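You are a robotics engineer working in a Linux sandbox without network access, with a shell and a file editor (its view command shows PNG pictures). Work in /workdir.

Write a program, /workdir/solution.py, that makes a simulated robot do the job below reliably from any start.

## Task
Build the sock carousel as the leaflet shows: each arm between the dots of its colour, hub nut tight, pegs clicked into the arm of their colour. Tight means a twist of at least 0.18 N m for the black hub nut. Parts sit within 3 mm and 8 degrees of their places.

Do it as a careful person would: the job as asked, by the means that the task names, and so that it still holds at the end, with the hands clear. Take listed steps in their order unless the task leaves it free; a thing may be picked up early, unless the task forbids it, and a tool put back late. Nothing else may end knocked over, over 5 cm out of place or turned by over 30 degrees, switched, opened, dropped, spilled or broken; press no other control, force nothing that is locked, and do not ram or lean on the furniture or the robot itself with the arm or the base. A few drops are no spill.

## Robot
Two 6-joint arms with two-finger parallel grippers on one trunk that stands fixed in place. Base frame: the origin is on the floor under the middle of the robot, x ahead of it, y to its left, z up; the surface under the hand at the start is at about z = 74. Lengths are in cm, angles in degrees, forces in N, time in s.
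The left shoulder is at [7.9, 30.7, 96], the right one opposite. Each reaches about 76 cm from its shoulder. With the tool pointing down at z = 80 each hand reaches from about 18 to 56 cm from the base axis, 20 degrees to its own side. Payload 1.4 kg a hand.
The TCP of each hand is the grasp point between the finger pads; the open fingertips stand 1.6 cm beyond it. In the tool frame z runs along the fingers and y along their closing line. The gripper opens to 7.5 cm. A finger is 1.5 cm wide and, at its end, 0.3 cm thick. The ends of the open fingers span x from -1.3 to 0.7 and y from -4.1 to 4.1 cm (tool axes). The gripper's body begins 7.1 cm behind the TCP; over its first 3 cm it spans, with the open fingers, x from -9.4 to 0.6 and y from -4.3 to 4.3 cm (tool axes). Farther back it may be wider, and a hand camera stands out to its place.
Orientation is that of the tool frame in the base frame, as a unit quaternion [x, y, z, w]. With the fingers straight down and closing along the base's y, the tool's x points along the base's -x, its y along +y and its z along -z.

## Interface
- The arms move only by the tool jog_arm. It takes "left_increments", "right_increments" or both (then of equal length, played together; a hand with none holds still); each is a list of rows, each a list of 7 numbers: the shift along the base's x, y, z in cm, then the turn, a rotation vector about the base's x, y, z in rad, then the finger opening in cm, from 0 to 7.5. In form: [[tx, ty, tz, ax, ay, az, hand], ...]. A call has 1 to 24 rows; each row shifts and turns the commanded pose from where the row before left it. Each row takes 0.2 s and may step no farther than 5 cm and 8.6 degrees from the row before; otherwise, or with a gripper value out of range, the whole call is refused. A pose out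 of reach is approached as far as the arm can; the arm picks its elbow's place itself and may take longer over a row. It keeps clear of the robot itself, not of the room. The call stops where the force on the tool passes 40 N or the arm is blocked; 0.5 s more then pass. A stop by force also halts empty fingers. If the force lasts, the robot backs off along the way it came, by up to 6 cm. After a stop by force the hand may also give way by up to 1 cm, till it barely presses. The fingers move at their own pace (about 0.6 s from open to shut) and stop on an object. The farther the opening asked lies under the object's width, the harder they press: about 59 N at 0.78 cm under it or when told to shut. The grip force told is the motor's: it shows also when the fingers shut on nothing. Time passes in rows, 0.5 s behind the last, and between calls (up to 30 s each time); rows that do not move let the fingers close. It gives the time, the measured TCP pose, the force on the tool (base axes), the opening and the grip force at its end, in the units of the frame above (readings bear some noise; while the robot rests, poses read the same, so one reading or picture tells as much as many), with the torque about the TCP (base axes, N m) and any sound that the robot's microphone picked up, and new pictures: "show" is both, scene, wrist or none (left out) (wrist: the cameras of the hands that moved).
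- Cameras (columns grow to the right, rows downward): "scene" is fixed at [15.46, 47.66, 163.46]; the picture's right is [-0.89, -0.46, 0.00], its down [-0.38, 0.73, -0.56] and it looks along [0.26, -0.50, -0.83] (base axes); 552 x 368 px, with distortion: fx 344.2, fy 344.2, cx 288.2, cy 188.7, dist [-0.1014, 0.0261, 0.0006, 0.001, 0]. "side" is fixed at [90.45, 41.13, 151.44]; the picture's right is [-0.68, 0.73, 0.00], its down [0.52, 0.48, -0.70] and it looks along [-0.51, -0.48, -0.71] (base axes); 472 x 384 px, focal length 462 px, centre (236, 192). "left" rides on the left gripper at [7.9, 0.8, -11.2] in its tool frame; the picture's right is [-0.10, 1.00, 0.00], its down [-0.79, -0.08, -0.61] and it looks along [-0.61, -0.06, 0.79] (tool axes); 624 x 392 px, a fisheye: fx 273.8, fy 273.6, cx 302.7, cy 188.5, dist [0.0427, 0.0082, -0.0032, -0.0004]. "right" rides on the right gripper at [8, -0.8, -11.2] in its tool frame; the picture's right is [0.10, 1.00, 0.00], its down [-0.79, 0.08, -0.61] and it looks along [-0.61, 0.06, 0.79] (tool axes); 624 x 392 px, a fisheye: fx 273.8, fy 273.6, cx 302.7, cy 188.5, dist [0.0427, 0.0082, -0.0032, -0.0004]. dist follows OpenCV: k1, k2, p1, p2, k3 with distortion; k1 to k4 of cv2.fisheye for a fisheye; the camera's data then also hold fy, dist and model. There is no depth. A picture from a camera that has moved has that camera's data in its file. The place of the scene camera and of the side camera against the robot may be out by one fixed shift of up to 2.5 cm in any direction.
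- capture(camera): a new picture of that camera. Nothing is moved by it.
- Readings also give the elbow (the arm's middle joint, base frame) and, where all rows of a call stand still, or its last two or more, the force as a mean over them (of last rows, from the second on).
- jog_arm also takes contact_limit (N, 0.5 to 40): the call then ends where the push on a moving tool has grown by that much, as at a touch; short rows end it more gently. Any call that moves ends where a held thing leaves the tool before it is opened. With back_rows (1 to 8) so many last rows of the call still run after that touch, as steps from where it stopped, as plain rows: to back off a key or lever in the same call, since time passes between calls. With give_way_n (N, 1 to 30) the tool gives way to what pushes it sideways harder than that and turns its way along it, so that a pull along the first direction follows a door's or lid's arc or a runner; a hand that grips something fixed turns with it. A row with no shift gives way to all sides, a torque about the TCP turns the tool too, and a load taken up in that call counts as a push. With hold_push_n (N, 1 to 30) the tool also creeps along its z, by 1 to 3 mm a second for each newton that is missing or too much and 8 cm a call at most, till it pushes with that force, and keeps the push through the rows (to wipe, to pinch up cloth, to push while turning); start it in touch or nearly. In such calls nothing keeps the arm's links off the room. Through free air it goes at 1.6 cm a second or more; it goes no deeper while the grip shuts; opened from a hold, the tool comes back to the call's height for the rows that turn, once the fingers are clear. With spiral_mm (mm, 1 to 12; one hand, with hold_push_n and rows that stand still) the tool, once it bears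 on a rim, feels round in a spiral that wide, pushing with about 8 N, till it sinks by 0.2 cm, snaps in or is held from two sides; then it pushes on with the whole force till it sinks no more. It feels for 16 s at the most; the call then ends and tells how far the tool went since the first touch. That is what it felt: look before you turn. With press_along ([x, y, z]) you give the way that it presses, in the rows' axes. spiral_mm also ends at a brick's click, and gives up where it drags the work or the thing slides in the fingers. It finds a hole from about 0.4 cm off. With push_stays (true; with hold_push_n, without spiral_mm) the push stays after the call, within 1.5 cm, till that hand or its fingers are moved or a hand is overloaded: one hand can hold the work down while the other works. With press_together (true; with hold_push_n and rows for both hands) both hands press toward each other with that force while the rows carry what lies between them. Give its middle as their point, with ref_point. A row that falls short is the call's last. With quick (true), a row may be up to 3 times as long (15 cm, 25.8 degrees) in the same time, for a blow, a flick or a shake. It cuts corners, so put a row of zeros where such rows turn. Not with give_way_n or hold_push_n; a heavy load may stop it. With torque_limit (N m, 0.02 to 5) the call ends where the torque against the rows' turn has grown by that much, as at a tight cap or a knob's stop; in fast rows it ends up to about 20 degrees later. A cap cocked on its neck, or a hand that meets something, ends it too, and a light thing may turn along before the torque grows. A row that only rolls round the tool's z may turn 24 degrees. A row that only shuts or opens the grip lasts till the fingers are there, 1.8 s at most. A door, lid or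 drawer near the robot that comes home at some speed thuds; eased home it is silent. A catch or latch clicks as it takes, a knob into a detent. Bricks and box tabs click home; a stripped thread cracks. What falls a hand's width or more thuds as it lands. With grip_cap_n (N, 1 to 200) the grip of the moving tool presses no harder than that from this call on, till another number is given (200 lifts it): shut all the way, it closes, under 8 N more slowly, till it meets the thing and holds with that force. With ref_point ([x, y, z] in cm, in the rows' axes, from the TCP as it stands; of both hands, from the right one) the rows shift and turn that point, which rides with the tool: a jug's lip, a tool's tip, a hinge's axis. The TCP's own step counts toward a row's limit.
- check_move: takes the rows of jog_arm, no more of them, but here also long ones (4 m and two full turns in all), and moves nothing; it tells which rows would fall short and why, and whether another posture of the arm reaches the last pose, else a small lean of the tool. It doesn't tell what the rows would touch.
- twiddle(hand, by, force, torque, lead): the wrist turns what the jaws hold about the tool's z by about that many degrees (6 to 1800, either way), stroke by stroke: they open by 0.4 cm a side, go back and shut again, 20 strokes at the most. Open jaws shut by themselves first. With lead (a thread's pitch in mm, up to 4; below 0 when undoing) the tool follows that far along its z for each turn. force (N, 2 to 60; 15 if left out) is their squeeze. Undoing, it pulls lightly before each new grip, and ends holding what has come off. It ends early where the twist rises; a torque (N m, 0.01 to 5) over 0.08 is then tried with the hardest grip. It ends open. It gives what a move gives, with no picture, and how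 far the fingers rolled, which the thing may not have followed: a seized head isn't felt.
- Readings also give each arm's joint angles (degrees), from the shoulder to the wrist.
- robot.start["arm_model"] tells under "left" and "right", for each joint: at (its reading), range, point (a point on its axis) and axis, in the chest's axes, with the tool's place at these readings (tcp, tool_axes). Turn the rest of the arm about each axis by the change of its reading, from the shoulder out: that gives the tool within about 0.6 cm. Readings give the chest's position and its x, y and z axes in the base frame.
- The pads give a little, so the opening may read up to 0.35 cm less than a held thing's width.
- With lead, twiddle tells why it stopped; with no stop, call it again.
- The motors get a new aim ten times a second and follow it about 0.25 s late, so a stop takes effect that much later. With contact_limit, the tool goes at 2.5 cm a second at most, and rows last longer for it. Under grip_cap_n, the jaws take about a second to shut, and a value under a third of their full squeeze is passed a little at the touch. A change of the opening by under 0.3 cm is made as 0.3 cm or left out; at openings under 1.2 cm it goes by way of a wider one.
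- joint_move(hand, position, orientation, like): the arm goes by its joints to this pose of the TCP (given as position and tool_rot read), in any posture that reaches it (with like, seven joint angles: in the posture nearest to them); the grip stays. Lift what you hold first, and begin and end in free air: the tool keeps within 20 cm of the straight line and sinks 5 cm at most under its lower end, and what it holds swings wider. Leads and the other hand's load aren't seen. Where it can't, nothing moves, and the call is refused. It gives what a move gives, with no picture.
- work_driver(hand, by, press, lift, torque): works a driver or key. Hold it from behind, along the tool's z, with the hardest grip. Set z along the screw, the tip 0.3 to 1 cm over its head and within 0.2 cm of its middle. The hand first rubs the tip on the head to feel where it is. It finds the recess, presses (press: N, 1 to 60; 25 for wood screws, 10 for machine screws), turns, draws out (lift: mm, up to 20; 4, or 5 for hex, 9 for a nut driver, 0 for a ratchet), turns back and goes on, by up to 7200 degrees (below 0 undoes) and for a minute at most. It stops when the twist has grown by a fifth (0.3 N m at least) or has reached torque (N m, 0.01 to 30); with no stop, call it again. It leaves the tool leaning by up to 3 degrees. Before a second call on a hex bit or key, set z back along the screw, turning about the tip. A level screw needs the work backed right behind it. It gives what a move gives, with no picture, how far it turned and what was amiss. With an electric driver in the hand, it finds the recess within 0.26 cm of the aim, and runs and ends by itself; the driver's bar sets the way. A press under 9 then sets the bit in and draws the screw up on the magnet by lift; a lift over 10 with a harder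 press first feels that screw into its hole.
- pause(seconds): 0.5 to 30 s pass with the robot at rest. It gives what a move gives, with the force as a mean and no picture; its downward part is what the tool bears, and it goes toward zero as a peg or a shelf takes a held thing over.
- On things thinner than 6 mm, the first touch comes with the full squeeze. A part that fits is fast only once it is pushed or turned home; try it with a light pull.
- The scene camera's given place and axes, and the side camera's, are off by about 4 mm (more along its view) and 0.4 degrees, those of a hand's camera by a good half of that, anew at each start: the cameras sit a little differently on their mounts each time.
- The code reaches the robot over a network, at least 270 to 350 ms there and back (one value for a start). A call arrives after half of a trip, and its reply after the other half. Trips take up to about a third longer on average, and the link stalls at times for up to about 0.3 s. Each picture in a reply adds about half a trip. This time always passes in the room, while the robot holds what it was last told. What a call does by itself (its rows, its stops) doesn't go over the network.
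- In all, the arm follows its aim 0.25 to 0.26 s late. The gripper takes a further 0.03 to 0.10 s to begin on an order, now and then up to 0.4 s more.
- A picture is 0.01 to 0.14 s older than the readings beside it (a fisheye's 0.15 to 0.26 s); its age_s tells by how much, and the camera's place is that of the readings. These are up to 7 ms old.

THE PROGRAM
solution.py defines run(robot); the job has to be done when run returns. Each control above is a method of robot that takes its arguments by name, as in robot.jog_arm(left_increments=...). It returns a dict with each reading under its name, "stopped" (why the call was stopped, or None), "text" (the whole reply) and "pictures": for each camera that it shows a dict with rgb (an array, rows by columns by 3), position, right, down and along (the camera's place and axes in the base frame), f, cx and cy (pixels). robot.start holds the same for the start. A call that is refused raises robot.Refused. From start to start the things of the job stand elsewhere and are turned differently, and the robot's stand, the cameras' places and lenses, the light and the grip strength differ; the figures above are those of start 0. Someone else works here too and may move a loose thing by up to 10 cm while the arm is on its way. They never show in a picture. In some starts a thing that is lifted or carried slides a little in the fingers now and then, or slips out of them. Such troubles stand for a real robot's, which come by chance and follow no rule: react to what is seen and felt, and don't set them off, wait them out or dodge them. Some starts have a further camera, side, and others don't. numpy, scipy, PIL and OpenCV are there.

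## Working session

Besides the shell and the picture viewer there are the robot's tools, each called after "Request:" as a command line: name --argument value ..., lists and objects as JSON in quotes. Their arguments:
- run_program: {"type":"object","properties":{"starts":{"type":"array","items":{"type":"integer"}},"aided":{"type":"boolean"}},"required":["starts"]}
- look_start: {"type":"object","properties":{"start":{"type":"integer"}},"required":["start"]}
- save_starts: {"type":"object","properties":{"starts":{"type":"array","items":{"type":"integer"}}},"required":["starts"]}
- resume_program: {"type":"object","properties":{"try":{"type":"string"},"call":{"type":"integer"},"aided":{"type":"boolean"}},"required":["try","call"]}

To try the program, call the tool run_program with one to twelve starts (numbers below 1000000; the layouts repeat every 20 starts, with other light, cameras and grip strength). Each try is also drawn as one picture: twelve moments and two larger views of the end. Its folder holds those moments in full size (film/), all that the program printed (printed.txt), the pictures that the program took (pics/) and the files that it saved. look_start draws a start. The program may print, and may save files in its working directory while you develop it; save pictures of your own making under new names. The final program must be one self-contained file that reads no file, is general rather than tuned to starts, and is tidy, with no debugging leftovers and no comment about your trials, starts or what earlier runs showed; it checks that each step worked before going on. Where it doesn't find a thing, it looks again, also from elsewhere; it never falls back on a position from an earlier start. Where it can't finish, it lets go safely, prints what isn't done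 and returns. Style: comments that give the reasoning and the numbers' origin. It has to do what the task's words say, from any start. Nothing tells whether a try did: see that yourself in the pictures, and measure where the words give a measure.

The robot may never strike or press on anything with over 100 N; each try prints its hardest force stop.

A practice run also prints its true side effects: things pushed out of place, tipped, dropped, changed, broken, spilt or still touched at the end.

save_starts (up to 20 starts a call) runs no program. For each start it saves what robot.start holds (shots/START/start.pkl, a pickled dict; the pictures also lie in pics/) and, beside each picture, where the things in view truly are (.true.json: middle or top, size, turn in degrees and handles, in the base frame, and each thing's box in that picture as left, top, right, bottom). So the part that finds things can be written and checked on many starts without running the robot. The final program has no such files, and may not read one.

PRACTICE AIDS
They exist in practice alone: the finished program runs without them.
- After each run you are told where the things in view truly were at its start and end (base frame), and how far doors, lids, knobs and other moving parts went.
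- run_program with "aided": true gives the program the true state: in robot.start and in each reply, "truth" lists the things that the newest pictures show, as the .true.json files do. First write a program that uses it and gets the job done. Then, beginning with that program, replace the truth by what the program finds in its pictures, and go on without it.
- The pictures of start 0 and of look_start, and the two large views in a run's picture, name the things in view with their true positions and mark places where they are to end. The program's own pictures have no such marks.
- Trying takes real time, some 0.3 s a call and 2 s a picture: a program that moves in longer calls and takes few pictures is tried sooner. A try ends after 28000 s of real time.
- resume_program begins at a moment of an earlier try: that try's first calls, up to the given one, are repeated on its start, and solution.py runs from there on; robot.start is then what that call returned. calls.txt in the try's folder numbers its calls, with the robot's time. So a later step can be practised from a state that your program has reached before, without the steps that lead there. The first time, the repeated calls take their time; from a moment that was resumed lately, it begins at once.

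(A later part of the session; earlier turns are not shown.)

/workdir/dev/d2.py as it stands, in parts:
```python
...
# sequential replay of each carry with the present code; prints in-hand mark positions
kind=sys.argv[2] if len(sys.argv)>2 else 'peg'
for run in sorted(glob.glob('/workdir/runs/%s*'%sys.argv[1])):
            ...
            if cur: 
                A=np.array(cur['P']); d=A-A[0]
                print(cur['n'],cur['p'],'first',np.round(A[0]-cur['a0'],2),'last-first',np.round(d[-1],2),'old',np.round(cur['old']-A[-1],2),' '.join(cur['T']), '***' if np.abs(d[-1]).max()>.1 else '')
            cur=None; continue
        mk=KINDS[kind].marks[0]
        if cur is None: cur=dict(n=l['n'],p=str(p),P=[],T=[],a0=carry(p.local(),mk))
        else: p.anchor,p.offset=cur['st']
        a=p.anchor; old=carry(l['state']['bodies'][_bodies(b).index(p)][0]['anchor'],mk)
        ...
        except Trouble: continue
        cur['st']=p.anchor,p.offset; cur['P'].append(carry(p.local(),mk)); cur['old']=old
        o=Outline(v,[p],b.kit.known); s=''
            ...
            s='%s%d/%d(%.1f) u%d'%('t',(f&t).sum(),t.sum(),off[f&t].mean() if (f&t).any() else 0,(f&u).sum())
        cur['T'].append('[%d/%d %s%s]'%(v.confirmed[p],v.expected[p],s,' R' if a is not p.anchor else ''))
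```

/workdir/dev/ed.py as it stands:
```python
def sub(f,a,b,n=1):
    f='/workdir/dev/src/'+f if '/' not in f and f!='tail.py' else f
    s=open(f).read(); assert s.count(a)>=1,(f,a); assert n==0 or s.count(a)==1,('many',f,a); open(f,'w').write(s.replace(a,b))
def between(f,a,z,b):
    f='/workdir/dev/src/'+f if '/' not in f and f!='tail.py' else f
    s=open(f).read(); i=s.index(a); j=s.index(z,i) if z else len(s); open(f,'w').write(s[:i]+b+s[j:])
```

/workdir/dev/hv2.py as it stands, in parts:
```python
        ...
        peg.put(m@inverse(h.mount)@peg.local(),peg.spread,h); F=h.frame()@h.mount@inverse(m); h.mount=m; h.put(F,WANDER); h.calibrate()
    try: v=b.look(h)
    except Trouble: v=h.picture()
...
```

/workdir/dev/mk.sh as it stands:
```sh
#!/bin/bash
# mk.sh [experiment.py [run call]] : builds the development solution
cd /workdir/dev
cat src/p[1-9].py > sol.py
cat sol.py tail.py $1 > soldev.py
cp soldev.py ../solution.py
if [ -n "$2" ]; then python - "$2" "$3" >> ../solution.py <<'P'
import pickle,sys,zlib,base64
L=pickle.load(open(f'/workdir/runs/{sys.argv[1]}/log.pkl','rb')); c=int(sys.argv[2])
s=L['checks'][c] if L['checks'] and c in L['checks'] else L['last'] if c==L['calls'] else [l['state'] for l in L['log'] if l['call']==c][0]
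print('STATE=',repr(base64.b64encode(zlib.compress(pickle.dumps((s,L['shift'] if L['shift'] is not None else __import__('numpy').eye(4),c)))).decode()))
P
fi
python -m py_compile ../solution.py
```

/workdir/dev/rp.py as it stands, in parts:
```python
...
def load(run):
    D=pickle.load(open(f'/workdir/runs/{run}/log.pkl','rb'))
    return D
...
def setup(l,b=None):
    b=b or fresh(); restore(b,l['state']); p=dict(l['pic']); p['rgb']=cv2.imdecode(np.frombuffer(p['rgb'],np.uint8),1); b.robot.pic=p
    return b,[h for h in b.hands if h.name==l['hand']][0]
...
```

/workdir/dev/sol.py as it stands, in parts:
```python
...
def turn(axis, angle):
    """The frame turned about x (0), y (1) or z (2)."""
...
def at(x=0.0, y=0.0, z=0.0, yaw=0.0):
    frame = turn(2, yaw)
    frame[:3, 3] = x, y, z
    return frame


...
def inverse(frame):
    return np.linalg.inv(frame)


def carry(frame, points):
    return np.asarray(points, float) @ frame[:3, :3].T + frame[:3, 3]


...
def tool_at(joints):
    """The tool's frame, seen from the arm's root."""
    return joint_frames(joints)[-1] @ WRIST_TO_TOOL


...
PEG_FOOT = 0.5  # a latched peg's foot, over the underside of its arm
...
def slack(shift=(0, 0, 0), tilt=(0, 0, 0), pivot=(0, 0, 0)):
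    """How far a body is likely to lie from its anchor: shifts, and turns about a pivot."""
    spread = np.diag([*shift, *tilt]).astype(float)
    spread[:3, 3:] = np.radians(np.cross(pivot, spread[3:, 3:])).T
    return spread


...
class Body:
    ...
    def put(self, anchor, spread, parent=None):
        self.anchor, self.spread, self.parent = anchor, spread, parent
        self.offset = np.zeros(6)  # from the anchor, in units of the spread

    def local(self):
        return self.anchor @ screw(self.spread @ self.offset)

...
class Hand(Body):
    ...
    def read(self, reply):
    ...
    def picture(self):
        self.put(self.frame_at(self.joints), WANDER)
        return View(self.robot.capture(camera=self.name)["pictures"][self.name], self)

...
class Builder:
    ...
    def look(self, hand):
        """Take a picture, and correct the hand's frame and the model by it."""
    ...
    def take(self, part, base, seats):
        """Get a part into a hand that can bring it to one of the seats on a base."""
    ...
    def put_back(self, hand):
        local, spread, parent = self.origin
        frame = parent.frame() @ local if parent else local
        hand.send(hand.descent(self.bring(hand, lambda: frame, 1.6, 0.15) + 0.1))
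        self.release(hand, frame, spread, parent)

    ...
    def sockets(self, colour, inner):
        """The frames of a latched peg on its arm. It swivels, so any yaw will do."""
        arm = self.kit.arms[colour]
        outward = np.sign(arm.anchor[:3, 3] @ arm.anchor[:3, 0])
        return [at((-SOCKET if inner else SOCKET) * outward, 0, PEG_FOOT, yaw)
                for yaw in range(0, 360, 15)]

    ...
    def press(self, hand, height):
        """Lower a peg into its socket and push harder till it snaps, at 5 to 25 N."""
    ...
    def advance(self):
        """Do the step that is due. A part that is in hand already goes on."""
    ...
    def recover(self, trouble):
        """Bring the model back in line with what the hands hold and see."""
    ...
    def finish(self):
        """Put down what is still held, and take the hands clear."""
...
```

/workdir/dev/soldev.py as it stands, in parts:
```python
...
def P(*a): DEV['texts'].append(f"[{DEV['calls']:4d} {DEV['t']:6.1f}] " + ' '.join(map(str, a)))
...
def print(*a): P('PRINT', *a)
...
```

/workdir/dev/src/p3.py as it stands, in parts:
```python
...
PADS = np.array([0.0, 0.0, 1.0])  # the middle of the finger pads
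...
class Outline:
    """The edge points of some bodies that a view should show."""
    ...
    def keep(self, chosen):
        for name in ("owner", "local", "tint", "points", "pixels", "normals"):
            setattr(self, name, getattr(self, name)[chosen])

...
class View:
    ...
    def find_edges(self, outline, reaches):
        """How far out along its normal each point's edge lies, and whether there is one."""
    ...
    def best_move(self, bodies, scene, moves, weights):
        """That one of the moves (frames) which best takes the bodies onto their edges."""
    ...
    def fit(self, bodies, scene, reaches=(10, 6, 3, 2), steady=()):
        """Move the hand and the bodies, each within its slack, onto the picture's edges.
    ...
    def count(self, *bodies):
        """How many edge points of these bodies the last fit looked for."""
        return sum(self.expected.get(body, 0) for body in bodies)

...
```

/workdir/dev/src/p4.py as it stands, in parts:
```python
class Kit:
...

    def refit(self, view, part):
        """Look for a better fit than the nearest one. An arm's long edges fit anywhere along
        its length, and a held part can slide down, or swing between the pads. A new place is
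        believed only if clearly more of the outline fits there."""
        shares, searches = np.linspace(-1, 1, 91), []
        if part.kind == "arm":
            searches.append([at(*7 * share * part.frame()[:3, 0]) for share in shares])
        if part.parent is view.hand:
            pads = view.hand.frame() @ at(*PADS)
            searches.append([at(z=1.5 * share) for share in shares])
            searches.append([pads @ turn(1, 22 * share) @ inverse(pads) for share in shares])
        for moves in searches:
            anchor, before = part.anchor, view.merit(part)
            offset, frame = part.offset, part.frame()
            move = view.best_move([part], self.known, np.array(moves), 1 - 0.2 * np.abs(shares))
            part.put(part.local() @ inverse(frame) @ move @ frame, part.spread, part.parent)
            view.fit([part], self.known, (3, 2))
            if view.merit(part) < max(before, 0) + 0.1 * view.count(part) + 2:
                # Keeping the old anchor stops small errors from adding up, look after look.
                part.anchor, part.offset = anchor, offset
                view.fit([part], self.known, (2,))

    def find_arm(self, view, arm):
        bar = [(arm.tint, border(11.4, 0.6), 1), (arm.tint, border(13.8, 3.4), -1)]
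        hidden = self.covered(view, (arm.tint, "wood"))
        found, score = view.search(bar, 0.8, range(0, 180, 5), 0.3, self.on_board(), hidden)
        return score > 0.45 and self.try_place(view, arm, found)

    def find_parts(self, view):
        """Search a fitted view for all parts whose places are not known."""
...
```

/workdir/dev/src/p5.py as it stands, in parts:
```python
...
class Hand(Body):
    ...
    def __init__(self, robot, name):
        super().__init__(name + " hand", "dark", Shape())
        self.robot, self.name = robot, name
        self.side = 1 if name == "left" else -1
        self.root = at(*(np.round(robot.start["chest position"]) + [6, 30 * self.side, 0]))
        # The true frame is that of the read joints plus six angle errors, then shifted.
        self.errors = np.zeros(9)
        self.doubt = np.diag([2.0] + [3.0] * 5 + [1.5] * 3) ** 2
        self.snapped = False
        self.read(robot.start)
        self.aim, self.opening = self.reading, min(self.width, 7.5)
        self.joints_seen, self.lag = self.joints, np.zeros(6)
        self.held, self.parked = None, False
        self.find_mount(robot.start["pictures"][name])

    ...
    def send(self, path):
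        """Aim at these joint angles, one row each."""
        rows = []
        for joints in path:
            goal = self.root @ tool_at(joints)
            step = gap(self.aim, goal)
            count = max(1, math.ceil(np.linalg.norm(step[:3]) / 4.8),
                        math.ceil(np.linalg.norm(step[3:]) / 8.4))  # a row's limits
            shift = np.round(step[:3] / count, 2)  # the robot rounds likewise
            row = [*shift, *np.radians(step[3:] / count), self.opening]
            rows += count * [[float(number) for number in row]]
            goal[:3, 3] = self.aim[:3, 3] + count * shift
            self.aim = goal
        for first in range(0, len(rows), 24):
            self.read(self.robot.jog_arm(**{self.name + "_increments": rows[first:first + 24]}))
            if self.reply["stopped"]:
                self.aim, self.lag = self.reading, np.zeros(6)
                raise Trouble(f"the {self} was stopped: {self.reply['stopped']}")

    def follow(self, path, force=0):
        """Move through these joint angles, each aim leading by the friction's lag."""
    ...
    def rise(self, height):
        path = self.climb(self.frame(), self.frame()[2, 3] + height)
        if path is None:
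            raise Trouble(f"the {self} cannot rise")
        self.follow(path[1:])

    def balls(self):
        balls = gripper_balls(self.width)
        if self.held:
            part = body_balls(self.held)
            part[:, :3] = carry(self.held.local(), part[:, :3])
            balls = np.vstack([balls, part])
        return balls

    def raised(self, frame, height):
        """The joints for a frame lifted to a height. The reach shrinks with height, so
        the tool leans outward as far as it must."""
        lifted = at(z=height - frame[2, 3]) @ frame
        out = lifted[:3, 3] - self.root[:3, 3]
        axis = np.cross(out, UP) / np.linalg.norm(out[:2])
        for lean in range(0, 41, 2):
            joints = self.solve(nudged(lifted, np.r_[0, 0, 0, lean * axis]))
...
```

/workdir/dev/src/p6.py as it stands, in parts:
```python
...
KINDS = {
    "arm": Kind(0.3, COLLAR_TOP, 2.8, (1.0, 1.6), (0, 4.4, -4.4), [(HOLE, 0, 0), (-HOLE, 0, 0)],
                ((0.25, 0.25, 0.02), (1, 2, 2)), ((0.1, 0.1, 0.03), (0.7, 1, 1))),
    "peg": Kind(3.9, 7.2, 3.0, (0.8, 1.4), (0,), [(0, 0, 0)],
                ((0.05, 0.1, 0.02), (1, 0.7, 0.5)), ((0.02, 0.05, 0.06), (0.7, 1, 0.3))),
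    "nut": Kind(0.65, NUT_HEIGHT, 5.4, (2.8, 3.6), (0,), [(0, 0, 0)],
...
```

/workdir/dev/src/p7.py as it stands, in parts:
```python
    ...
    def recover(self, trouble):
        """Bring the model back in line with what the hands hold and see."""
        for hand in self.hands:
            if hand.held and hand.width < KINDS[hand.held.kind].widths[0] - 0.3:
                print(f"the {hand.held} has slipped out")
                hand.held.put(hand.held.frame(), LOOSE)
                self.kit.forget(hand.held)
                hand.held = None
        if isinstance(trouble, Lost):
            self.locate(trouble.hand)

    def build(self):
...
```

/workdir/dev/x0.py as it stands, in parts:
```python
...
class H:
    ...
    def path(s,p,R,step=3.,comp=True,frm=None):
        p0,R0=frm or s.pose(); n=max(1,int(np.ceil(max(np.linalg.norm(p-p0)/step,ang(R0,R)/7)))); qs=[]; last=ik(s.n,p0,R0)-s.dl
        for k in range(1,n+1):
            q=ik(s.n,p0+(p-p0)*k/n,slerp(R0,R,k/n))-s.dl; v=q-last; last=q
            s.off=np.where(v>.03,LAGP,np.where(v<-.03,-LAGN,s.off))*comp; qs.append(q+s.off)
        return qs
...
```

View /tmp/a.png

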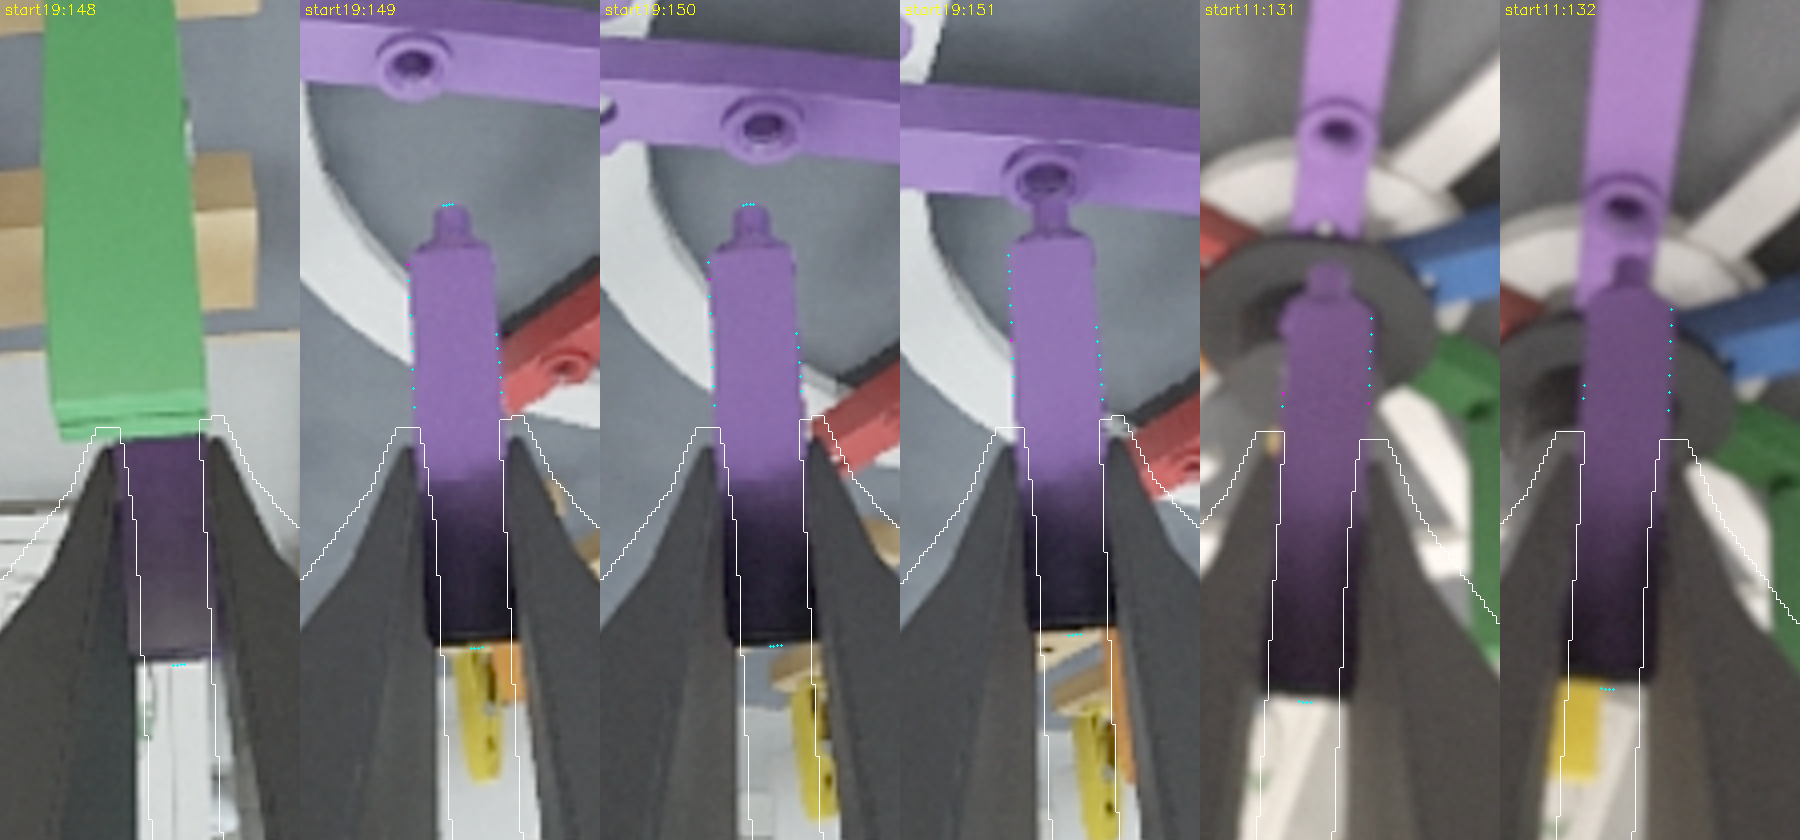

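```bash
cd /workdir/dev; python - <<'E'
from ed import *
between('p4.py','    def refit(self, view, part):','    def find_arm(self','''    def refit(self, view, part):
        """Look for a better fit than the nearest one. An arm's long edges fit anywhere along
        its length, and a held part can slide down, or swing between the pads."""
        shares = np.linspace(-1, 1, 91)
        if part.kind == "arm":
            self.try_moves(view, part, [at(*7 * share * part.frame()[:3, 0]) for share in shares])
        if part.parent is view.hand:
            # Each end of a peg gives four points. One end can show a slide; a swing takes both.
            pads = view.hand.frame() @ at(*PADS)
            self.try_moves(view, part, [at(z=-1.5 * abs(share)) for share in shares], gain=3)
            self.try_moves(view, part, [pads @ turn(1, 22 * share) @ inverse(pads)
                                        for share in shares], gain=6)
            part.put(part.local(), part.spread, part.parent)

    def try_moves(self, view, part, moves, gain=-np.inf):
        """Make the best of a range of moves, but only if clearly more of the part's outline
        fits there, with at least this gain in edge points. The middle move is no move."""
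        anchor, offset, frame = part.anchor, part.offset, part.frame()
        merit, confirmed = view.merit(part), view.confirmed[part]
        weights = 1 - 0.2 * np.abs(np.linspace(-1, 1, len(moves)))
        move = view.best_move([part], self.known, np.array(moves), weights)
        part.put(part.local() @ inverse(frame) @ move @ frame, part.spread, part.parent)
        view.fit([part], self.known, (3, 2))
        if (view.merit(part) < max(merit, 0) + 0.1 * view.count(part) + 2
                or view.confirmed[part] < confirmed + gain):
            part.anchor, part.offset = anchor, offset
            view.fit([part], self.known, (2,))

''')
sub('p6.py','((0.02, 0.05, 0.06), (0.7, 1, 0.3))','((0.05, 0.05, 0.15), (0.7, 0.4, 0.3))')
E
./mk.sh; sed -i "s/' R' if a is not p.anchor else ''/' R' if np.abs(carry(a,mk)-cur['P'][-1]).max()>.12 else ''/" d2.py
python - <<'E'
s=open('/workdir/dev/d2.py').read()
s=s.replace("if cur is None: cur=dict(","if cur is None: p.spread=slack(*KINDS[kind].in_hand,carry(inverse(p.local()),PADS)); cur=dict(").replace("else: p.anchor,p.offset=cur['st']","else: p.anchor,p.offset,p.spread=cur['st']").replace("cur['st']=p.anchor,p.offset;","cur['st']=p.anchor,p.offset,p.spread;")
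s=s.replace("d=A-A[0]","A=carry(cur['inv'],A); cur['a0']=carry(cur['inv'],cur['a0']); cur['old']=carry(cur['inv'],cur['old']); d=A-A[0]").replace("P=[],T=[]","P=[],T=[],inv=inverse(p.local())")
s=s.replace("'***' if np.abs(d[-1]).max()>.1 else ''","'***' if np.abs(d[-1]).max()>.1 or np.abs(A[-1]-cur['a0'])[0]>.12 else ''); ALL.append(np.r_[A[0]-cur['a0'],d[-1]]")
s=s.replace("kind=sys","ALL=[]; kind=sys")+"\nprint('== mean',np.mean(ALL,0),'sd',np.std(ALL,0))\n"
open('/workdir/dev/d2.py','w').write(s)
E
(python d2.py 028 > /tmp/o1 &  python d2.py 027 > /tmp/o2; wait); cat /tmp/o1 /tmp/o2 | grep "==\|\*\*\*" | cut -c1-230
```

```text
== 028_start100
== 028_start101
176 red peg first [-0.    0.03  0.01] last-first [0.01 0.02 0.12] old [-0.05 -0.   -0.07] [9/9 t0/0(0.0) u4] [5/5 t0/0(0.0) u4] [5/6 t0/0(0.0) u4 R] [5/6 t0/0(0.0) u4] ***
== 028_start102
== 028_start103
129 blue peg first [ 0.01 -0.01 -0.  ] last-first [-0.01 -0.02  0.15] old [0.06 0.01 0.01] [18/22 t4/4(-1.8) u4] [12/13 t0/0(0.0) u4 R] [11/11 t0/0(0.0) u4] ***
== 028_start104
150 purple peg first [-0.   -0.03 -0.01] last-first [0.03 0.   0.34] old [-0.09 -0.   -0.17] [10/10 t0/0(0.0) u4] [9/9 t0/0(0.0) u4 R] [8/8 t0/0(0.0) u4] ***
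== 028_start105
125 green peg first [-0.05 -0.    0.06] last-first [-0.08 -0.02 -0.06] old [-0.44 -0.01  0.02] [17/22 t4/4(1.5) u4] [18/22 t4/4(2.8) u4] [18/18 t0/0(0.0) u4] [20/20 t2/2(-0.4) u4] [15/18 t0/0(0.0) u4] [9/11 t0/0(0.0) u4] [18/18 t0
== 028_start106
135 purple peg first [-0.01  0.04 -0.04] last-first [0.01 0.01 0.15] old [ 0.01  0.01 -0.13] [11/11 t0/0(0.0) u4] [6/10 t0/0(0.0) u1] [5/10 t0/0(0.0) u2] ***
== 028_start107
== 028_start108
== 028_start109
172 red peg first [ 0.01  0.1  -0.01] last-first [ 0.02 -0.    0.26] old [-0.03 -0.01  0.05] [14/14 t0/0(0.0) u4] [5/5 t0/0(0.0) u4 R] [5/5 t0/0(0.0) u4] ***
180 orange peg first [0.   0.06 0.1 ] last-first [-0.01 -0.   -0.11] old [0.07 0.01 0.03] [14/14 t4/4(-0.0) u4] [8/8 t0/0(0.0) u4] [9/9 t0/0(0.0) u4] ***
== 028_start110
== 028_start111
115 green peg first [0.05 0.05 0.04] last-first [-0.03 -0.01  0.11] old [-0.02 -0.   -0.12] [19/19 t4/4(-0.5) u4] [17/17 t2/2(0.4) u4] [14/14 t0/0(0.0) u4] ***
130 red peg first [-0.06 -0.04  0.08] last-first [-0.01  0.01 -0.1 ] old [ 0.02  0.01 -0.  ] [16/19 t4/4(1.0) u4] [20/20 t4/4(-0.0) u4] [15/16 t0/0(0.0) u4] ***
175 blue peg first [-0.02  0.   -0.01] last-first [0.03 0.   0.11] old [-0.02  0.   -0.06] [15/17 t4/4(0.0) u4] [16/17 t4/4(-0.1) u4] [12/12 t0/0(0.0) u4] [12/12 t0/0(0.0) u4] ***
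== mean [-0.01 -0.   -0.01 -0.01 -0.    0.01] sd [0.03 0.05 0.04 0.01 0.01 0.05]
== 027_start0
139 red peg first [-0.06 -0.03  0.01] last-first [-0.08  0.04  0.04] old [-0.06 -0.   -0.01] [21/21 t4/4(0.2) u4] [12/14 t0/0(0.0) u4] [17/17 t0/0(0.0) u4] [17/17 t0/0(0.0) u4] [17/17 t0/0(0.0) u4] [15/16 t0/0(0.0) u4] [13/14 t0/0
== 027_start10
== 027_start11
131 purple peg first [-0.01  0.01 -0.  ] last-first [-0.02  0.01 -0.21] old [ 0.04 -0.01  0.05] [10/12 t0/0(0.0) u4] [14/14 t0/0(0.0) u4 R] [14/14 t0/0(0.0) u4] ***
== 027_start12
127 purple peg first [-0.   -0.01 -0.01] last-first [0.02 0.01 0.25] old [-0.04 -0.   -0.21] [11/11 t0/0(0.0) u4] [7/10 t0/0(0.0) u4] [6/10 t0/0(0.0) u2 R] ***
== 027_start14
159 red peg first [-0.02  0.07  0.14] last-first [-0.02 -0.   -0.19] old [0.05 0.01 0.13] [13/14 t4/4(0.2) u4 R] [8/8 t0/0(0.0) u4 R] ***
== 027_start15
126 purple peg first [-0.01  0.04 -0.09] last-first [ 0.01 -0.    0.16] old [ 0.03  0.01 -0.12] [9/10 t0/0(0.0) u4] [8/9 t0/0(0.0) u4] [6/10 t0/0(0.0) u3 R] ***
177 red peg first [-0.01  0.05 -0.03] last-first [0.01 0.   0.11] old [-0.07 -0.    0.01] [8/8 t0/0(0.0) u4] [5/5 t0/0(0.0) u4 R] [6/6 t0/0(0.0) u4] ***
== 027_start16
== 027_start17
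== 027_start18
119 green peg first [-0.01  0.04 -0.02] last-first [-0.17 -0.06 -0.02] old [-0.05  0.01  0.14] [19/19 t4/4(0.2) u4] [19/19 t4/4(0.1) u4] [15/15 t0/0(0.0) u4] [14/15 t0/0(0.0) u4] [11/13 t0/0(0.0) u4] [15/15 t0/0(0.0) u4] [13/14 t0
== 027_start19
125 purple peg first [-0.01  0.01 -0.  ] last-first [-0.02 -0.01 -0.21] old [ 0.04 -0.01  0.12] [17/18 t0/0(0.0) u4] [12/12 t0/0(0.0) u4 R] [17/17 t0/0(0.0) u4] ***
149 purple peg first [ 0.03 -0.01 -0.26] last-first [-0.01  0.01 -0.17] old [ 0.01 -0.01  0.18] [22/22 t4/4(-0.3) u4 R] [21/22 t4/4(-0.0) u4] [18/19 t0/0(0.0) u4 R] ***
== 027_start5
== 027_start8
== mean [-0.01 -0.   -0.01 -0.01 -0.    0.  ] sd [0.03 0.05 0.04 0.02 0.02 0.05]
```

```bash
cd /workdir/dev; sed -i 's/    try: v=b.look(h)/    peg.spread=slack(*KINDS[peg.kind].in_hand,carry(inverse(peg.local()),PADS)) if peg.parent else peg.spread\n    try: v=b.look(h)/' hv2.py; python hv2.py 028_start105:124 028_start105:125 028_start105:126 028_start103:128 028_start103:129 028_start111:130
```

```text
028_start105:124 4 4 1.12
028_start105:125 17 22 1.12
028_start105:126 22 22 1.1
028_start103:128 18 18 1.12
028_start103:129 18 22 1.12
028_start111:130 16 19 1.11
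```

View /tmp/a.png

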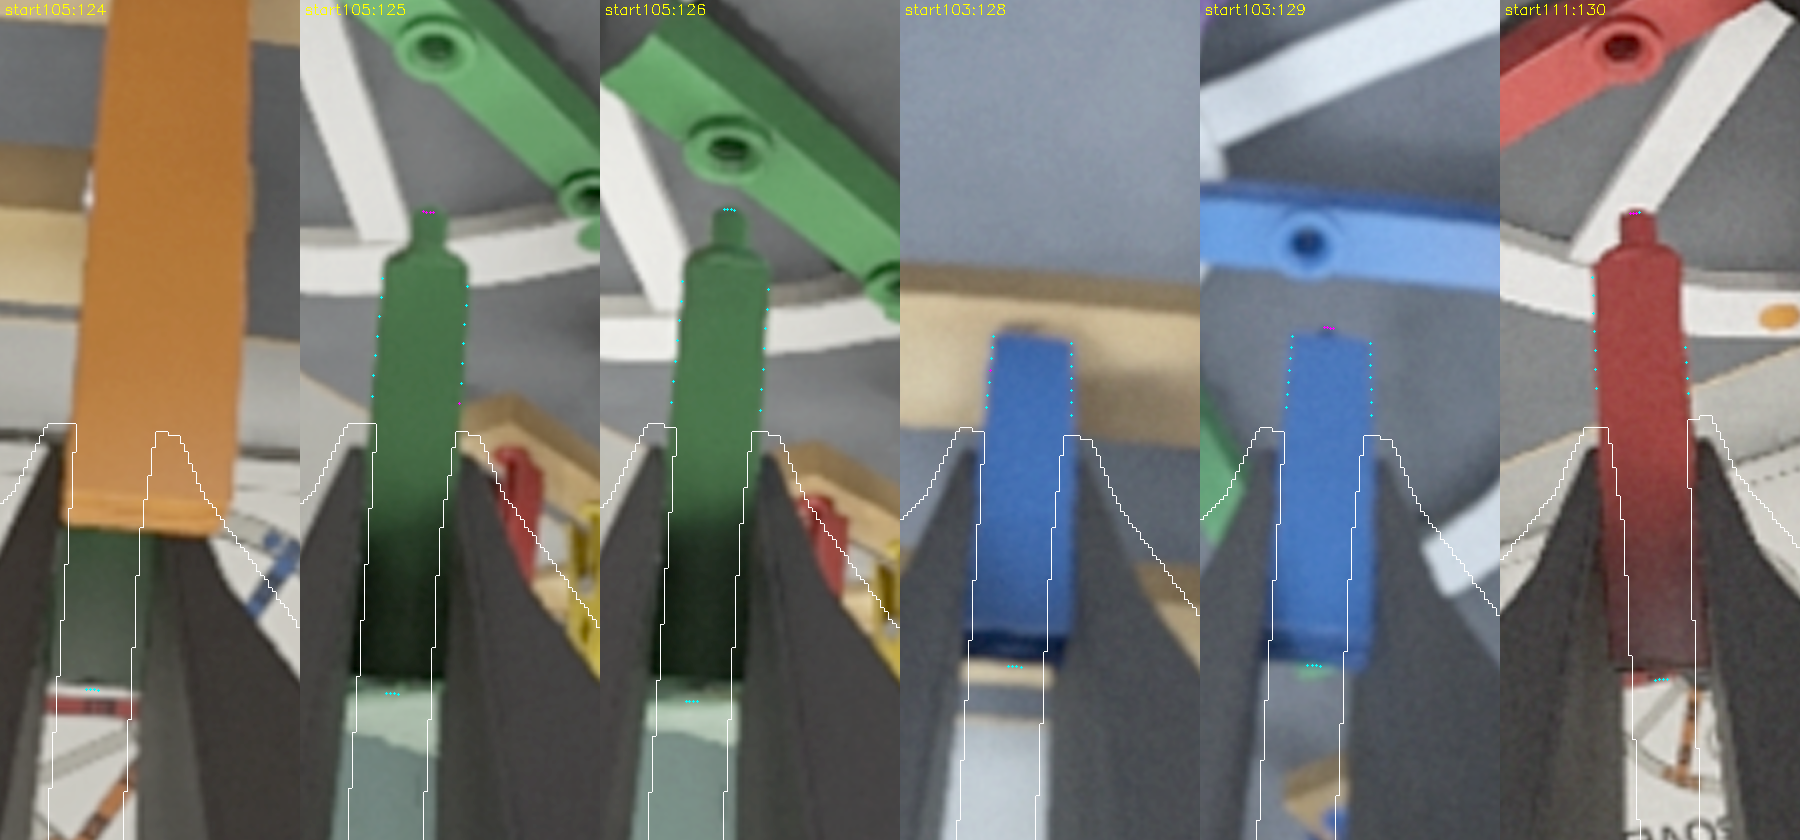

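```bash
cd /workdir/dev; cat > d3.py <<'E'
from rp import *
for a in sys.argv[1:]:
    run,n=a.split(':'); D=load(run); l=[l for l in D['log'] if l['n']==int(n)][0]
    b,h=setup(l); p=h.held; v=h.picture(); o=Outline(v,[p],b.kit.known); o.keep(o.local[:,2]>7)
    off,f=v.find_edges(o,np.full(len(o.points),3)); x,y=o.pixels[1].round().astype(int)
    print(a,'model',o.pixels[1],'off',off,f, 'normal',o.normals[1]); print('   rows',y-8,'..',(255*v.light[y-8:y+8,x].mean(-1)**(1/2.2)).astype(int))
E
python d3.py 028_start105:124 028_start105:125 028_start105:126 028_start105:127 028_start105:128 028_start105:132
```

```text
028_start105:124 model [292.69 212.04] off [-0.54 -0.6  -0.63 -0.85] [ True  True  True  True] normal [-0.07  1.  ]
   rows 204 .. [ 60  60  60  62  60  44  41  98 173 177 103  62  68  64  85 149]
028_start105:125 model [292.19 211.86] off [0.95 0.9  0.8  0.39] [ True  True  True  True] normal [-0.08  1.  ]
   rows 204 .. [ 13  13  11  11  12  17  22  41  77 108 128 143 152 155 155 155]
028_start105:126 model [292.04 213.02] off [1.5  1.43 1.44 1.49] [ True  True  True  True] normal [-0.08  1.  ]
   rows 205 .. [ 14  13  13  14  22  25  27  42  70  92 116 139 160 174 172 170]
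028_start105:127 model [291.8  215.13] off [-2.67 -2.67 -2.72 -2.76] [ True  True  True  True] normal [-0.08  1.  ]
   rows 207 .. [  9  13  27  34  57  97 130 148 154 153 150 143 110  92  90  91]
028_start105:128 model [292.15 212.38] off [-1.5  -1.52 -1.47 -1.44] [ True  True  True  True] normal [-0.08  1.  ]
   rows 204 .. [ 12  11  12  11  13  29  42  85 143 152 123 102  96  98 100  99]
028_start105:132 model [292.46 210.89] off [0.52 0.59 0.62 0.69] [ True  True  True  True] normal [-0.07  1.  ]
   rows 203 .. [ 17  16  15  15  14  15  28  40  63  98 110 111 111 111 111 110]
```

```bash
cd /workdir/dev; python - <<'E'
from ed import *
sub('p6.py','((0.05, 0.05, 0.15), (0.7, 0.4, 0.3))','((0.04, 0.05, 0.15), (0.7, 0.3, 0.3))')
sub('p5.py','''        self.snapped = False
        self.read(robot.start)''','''        self.snapped = self.jolted = False
        self.read(robot.start)''')
sub('p5.py','''                self.aim, self.lag = self.reading, np.zeros(6)
                raise''','''                self.aim, self.lag, self.jolted = self.reading, np.zeros(6), True
                raise''')
sub('p5.py','''        self.follow(path[1:])

''','''        self.follow(path[1:])
        if self.jolted:
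            self.reset_aim()

    def reset_aim(self):
        """A stop moves the robot's aim to where the arm was under load, which can be 2 cm
        from where it comes to rest. A joint move, made in free air, sets a known aim again."""
        orientation = Rotation.from_matrix(self.aim[:3, :3]).as_quat()
        try:
            self.read(self.robot.joint_move(
                hand=self.name, position=self.aim[:3, 3].tolist(), orientation=orientation.tolist(),
                like=self.reply[self.name + "_joint angles"]))
        except self.robot.Refused:
            self.aim = self.root @ tool_at(self.joints + self.lag)
        self.jolted = False

''')
sub('p7.py','''                hand.held = None
        if isinstance''','''                hand.held = None
            if hand.jolted:
                hand.rise(4)
        if isinstance''')
E
grep -n "joint angles" -r ../runs/029_start105/log.txt | head -2; python - <<'E'
import pickle
s=pickle.load(open('/workdir/shots/0/start.pkl','rb')); print([k for k in s])
E
```

```text
31:left_joint angles: [-33.5, 2.9, 0.0, 106.2, 72.6, 87.2, -8.6]
39:right_joint angles: [41.7, 48.7, 0.0, 77.2, 9.6, 86.9, -3.7]
['stopped', 'text', 'time', 'left_position', 'left_tool_rot', 'left_ft_force', 'left_ft_torque', 'left_grip_width', 'left_grip_force', 'left_joint angles', 'left_elbow', 'right_position', 'right_tool_rot', 'right_ft_force', 'right_ft_torque', 'right_grip_width', 'right_grip_force', 'right_joint angles', 'right_elbow', 'chest position', 'chest axes', 'pictures', 'arm_model']
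```

```bash
cd /workdir/dev; cat > x4.py <<'E'
def EXPERIMENT(b):
    hand=b.hands[0]; peg=hand.held; arm=b.kit.arms[peg.tint]; b.surveyed=b.tight=True
    b.look(hand)
    try: b.press(hand,peg.frame()[2,3]-(arm.frame()[2,3]+PEG_FOOT))
    except Trouble as t: P(t); b.recover(t)
    peg.put(peg.local()@at(0.35),peg.spread,hand)
    for i in range(3):
        b.put_back(hand); P('back'); b.look(hand)
        b.take(peg,arm,b.sockets(peg.tint,True))
    for i in range(2): b.advance()
    b.finish()
E
./mk.sh x4.py 028_start105 504
```

```text
(no output)
```

Request:
resume_program --try "028_start105" --call 504

```text
start 105: the program ran to its end; ended at 1384 s after 122 calls; force stops 0; side effects: none; picture: runs/030_start105/film.png
truly, at the start (base frame, cm): red carousel arm middle [37.5, -21.0, 75.6], turned -90.0 degrees; orange carousel arm middle [37.5, 29.0, 75.6], turned -90.0 degrees; yellow carousel arm middle [42.5, -21.0, 75.6], turned -90.0 degrees; green carousel arm middle [47.5, 29.0, 75.6], turned -90.0 degrees; blue carousel arm middle [47.5, -21.0, 75.6], turned -90.0 degrees; purple carousel arm middle [42.5, 29.0, 75.6], turned -90.0 degrees; red swivel peg middle [60.0, 24.5, 78.7], turned 0.0 degrees; red swivel peg middle [54.0, -26.9, 78.7], turned 0.0 degrees; orange swivel peg middle [54.0, 29.7, 78.7], turned 0.0 degrees; orange swivel peg middle [54.0, -16.5, 78.7], turned 0.0 degrees; yellow swivel peg middle [60.0, -26.9, 78.7], turned 0.0 degrees; yellow swivel peg middle [60.0, 29.7, 78.7], turned 0.0 degrees; green swivel peg middle [60.0, -16.5, 78.7], turned 0.0 degrees; green swivel peg middle [54.0, 34.9, 78.7], turned 0.0 degrees; blue swivel peg middle [54.0, -21.7, 78.7], turned 0.0 degrees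; blue swivel peg middle [54.0, 24.5, 78.7], turned 0.0 degrees
truly, at the end (base frame, cm): red carousel arm middle [51.2, -3.8, 76.4], turned -91.0 degrees; orange carousel arm middle [58.2, -0.1, 76.4], turned -32.0 degrees; yellow carousel arm middle [58.3, 7.8, 76.4], turned -151.0 degrees; green carousel arm middle [51.6, 12.0, 76.4], turned -91.0 degrees; blue carousel arm middle [44.7, 8.2, 76.4], turned 149.0 degrees; purple carousel arm middle [44.4, 0.3, 76.4], turned 28.0 degrees; red swivel peg middle [60.0, 24.5, 78.7], turned 0.0 degrees; red swivel peg middle [54.0, -26.9, 78.7], turned 0.0 degrees; orange swivel peg middle [56.0, 1.2, 79.8], turned -32.0 degrees; orange swivel peg middle [54.0, -16.5, 78.7], turned 0.0 degrees; yellow swivel peg middle [56.1, 6.7, 79.8], turned 29.0 degrees; yellow swivel peg middle [60.0, 29.7, 78.7], turned 0.0 degrees; green swivel peg middle [51.6, 9.5, 79.8], turned 46.0 degrees; green swivel peg middle [54.0, 34.9, 78.7], turned 0.0 degrees; blue swivel peg middle [54.0, -21.7, 78.7], turned 0.0 degrees; blue swivel peg middle [54.0, 24.5, 78.7], turned 0.0 degrees
```

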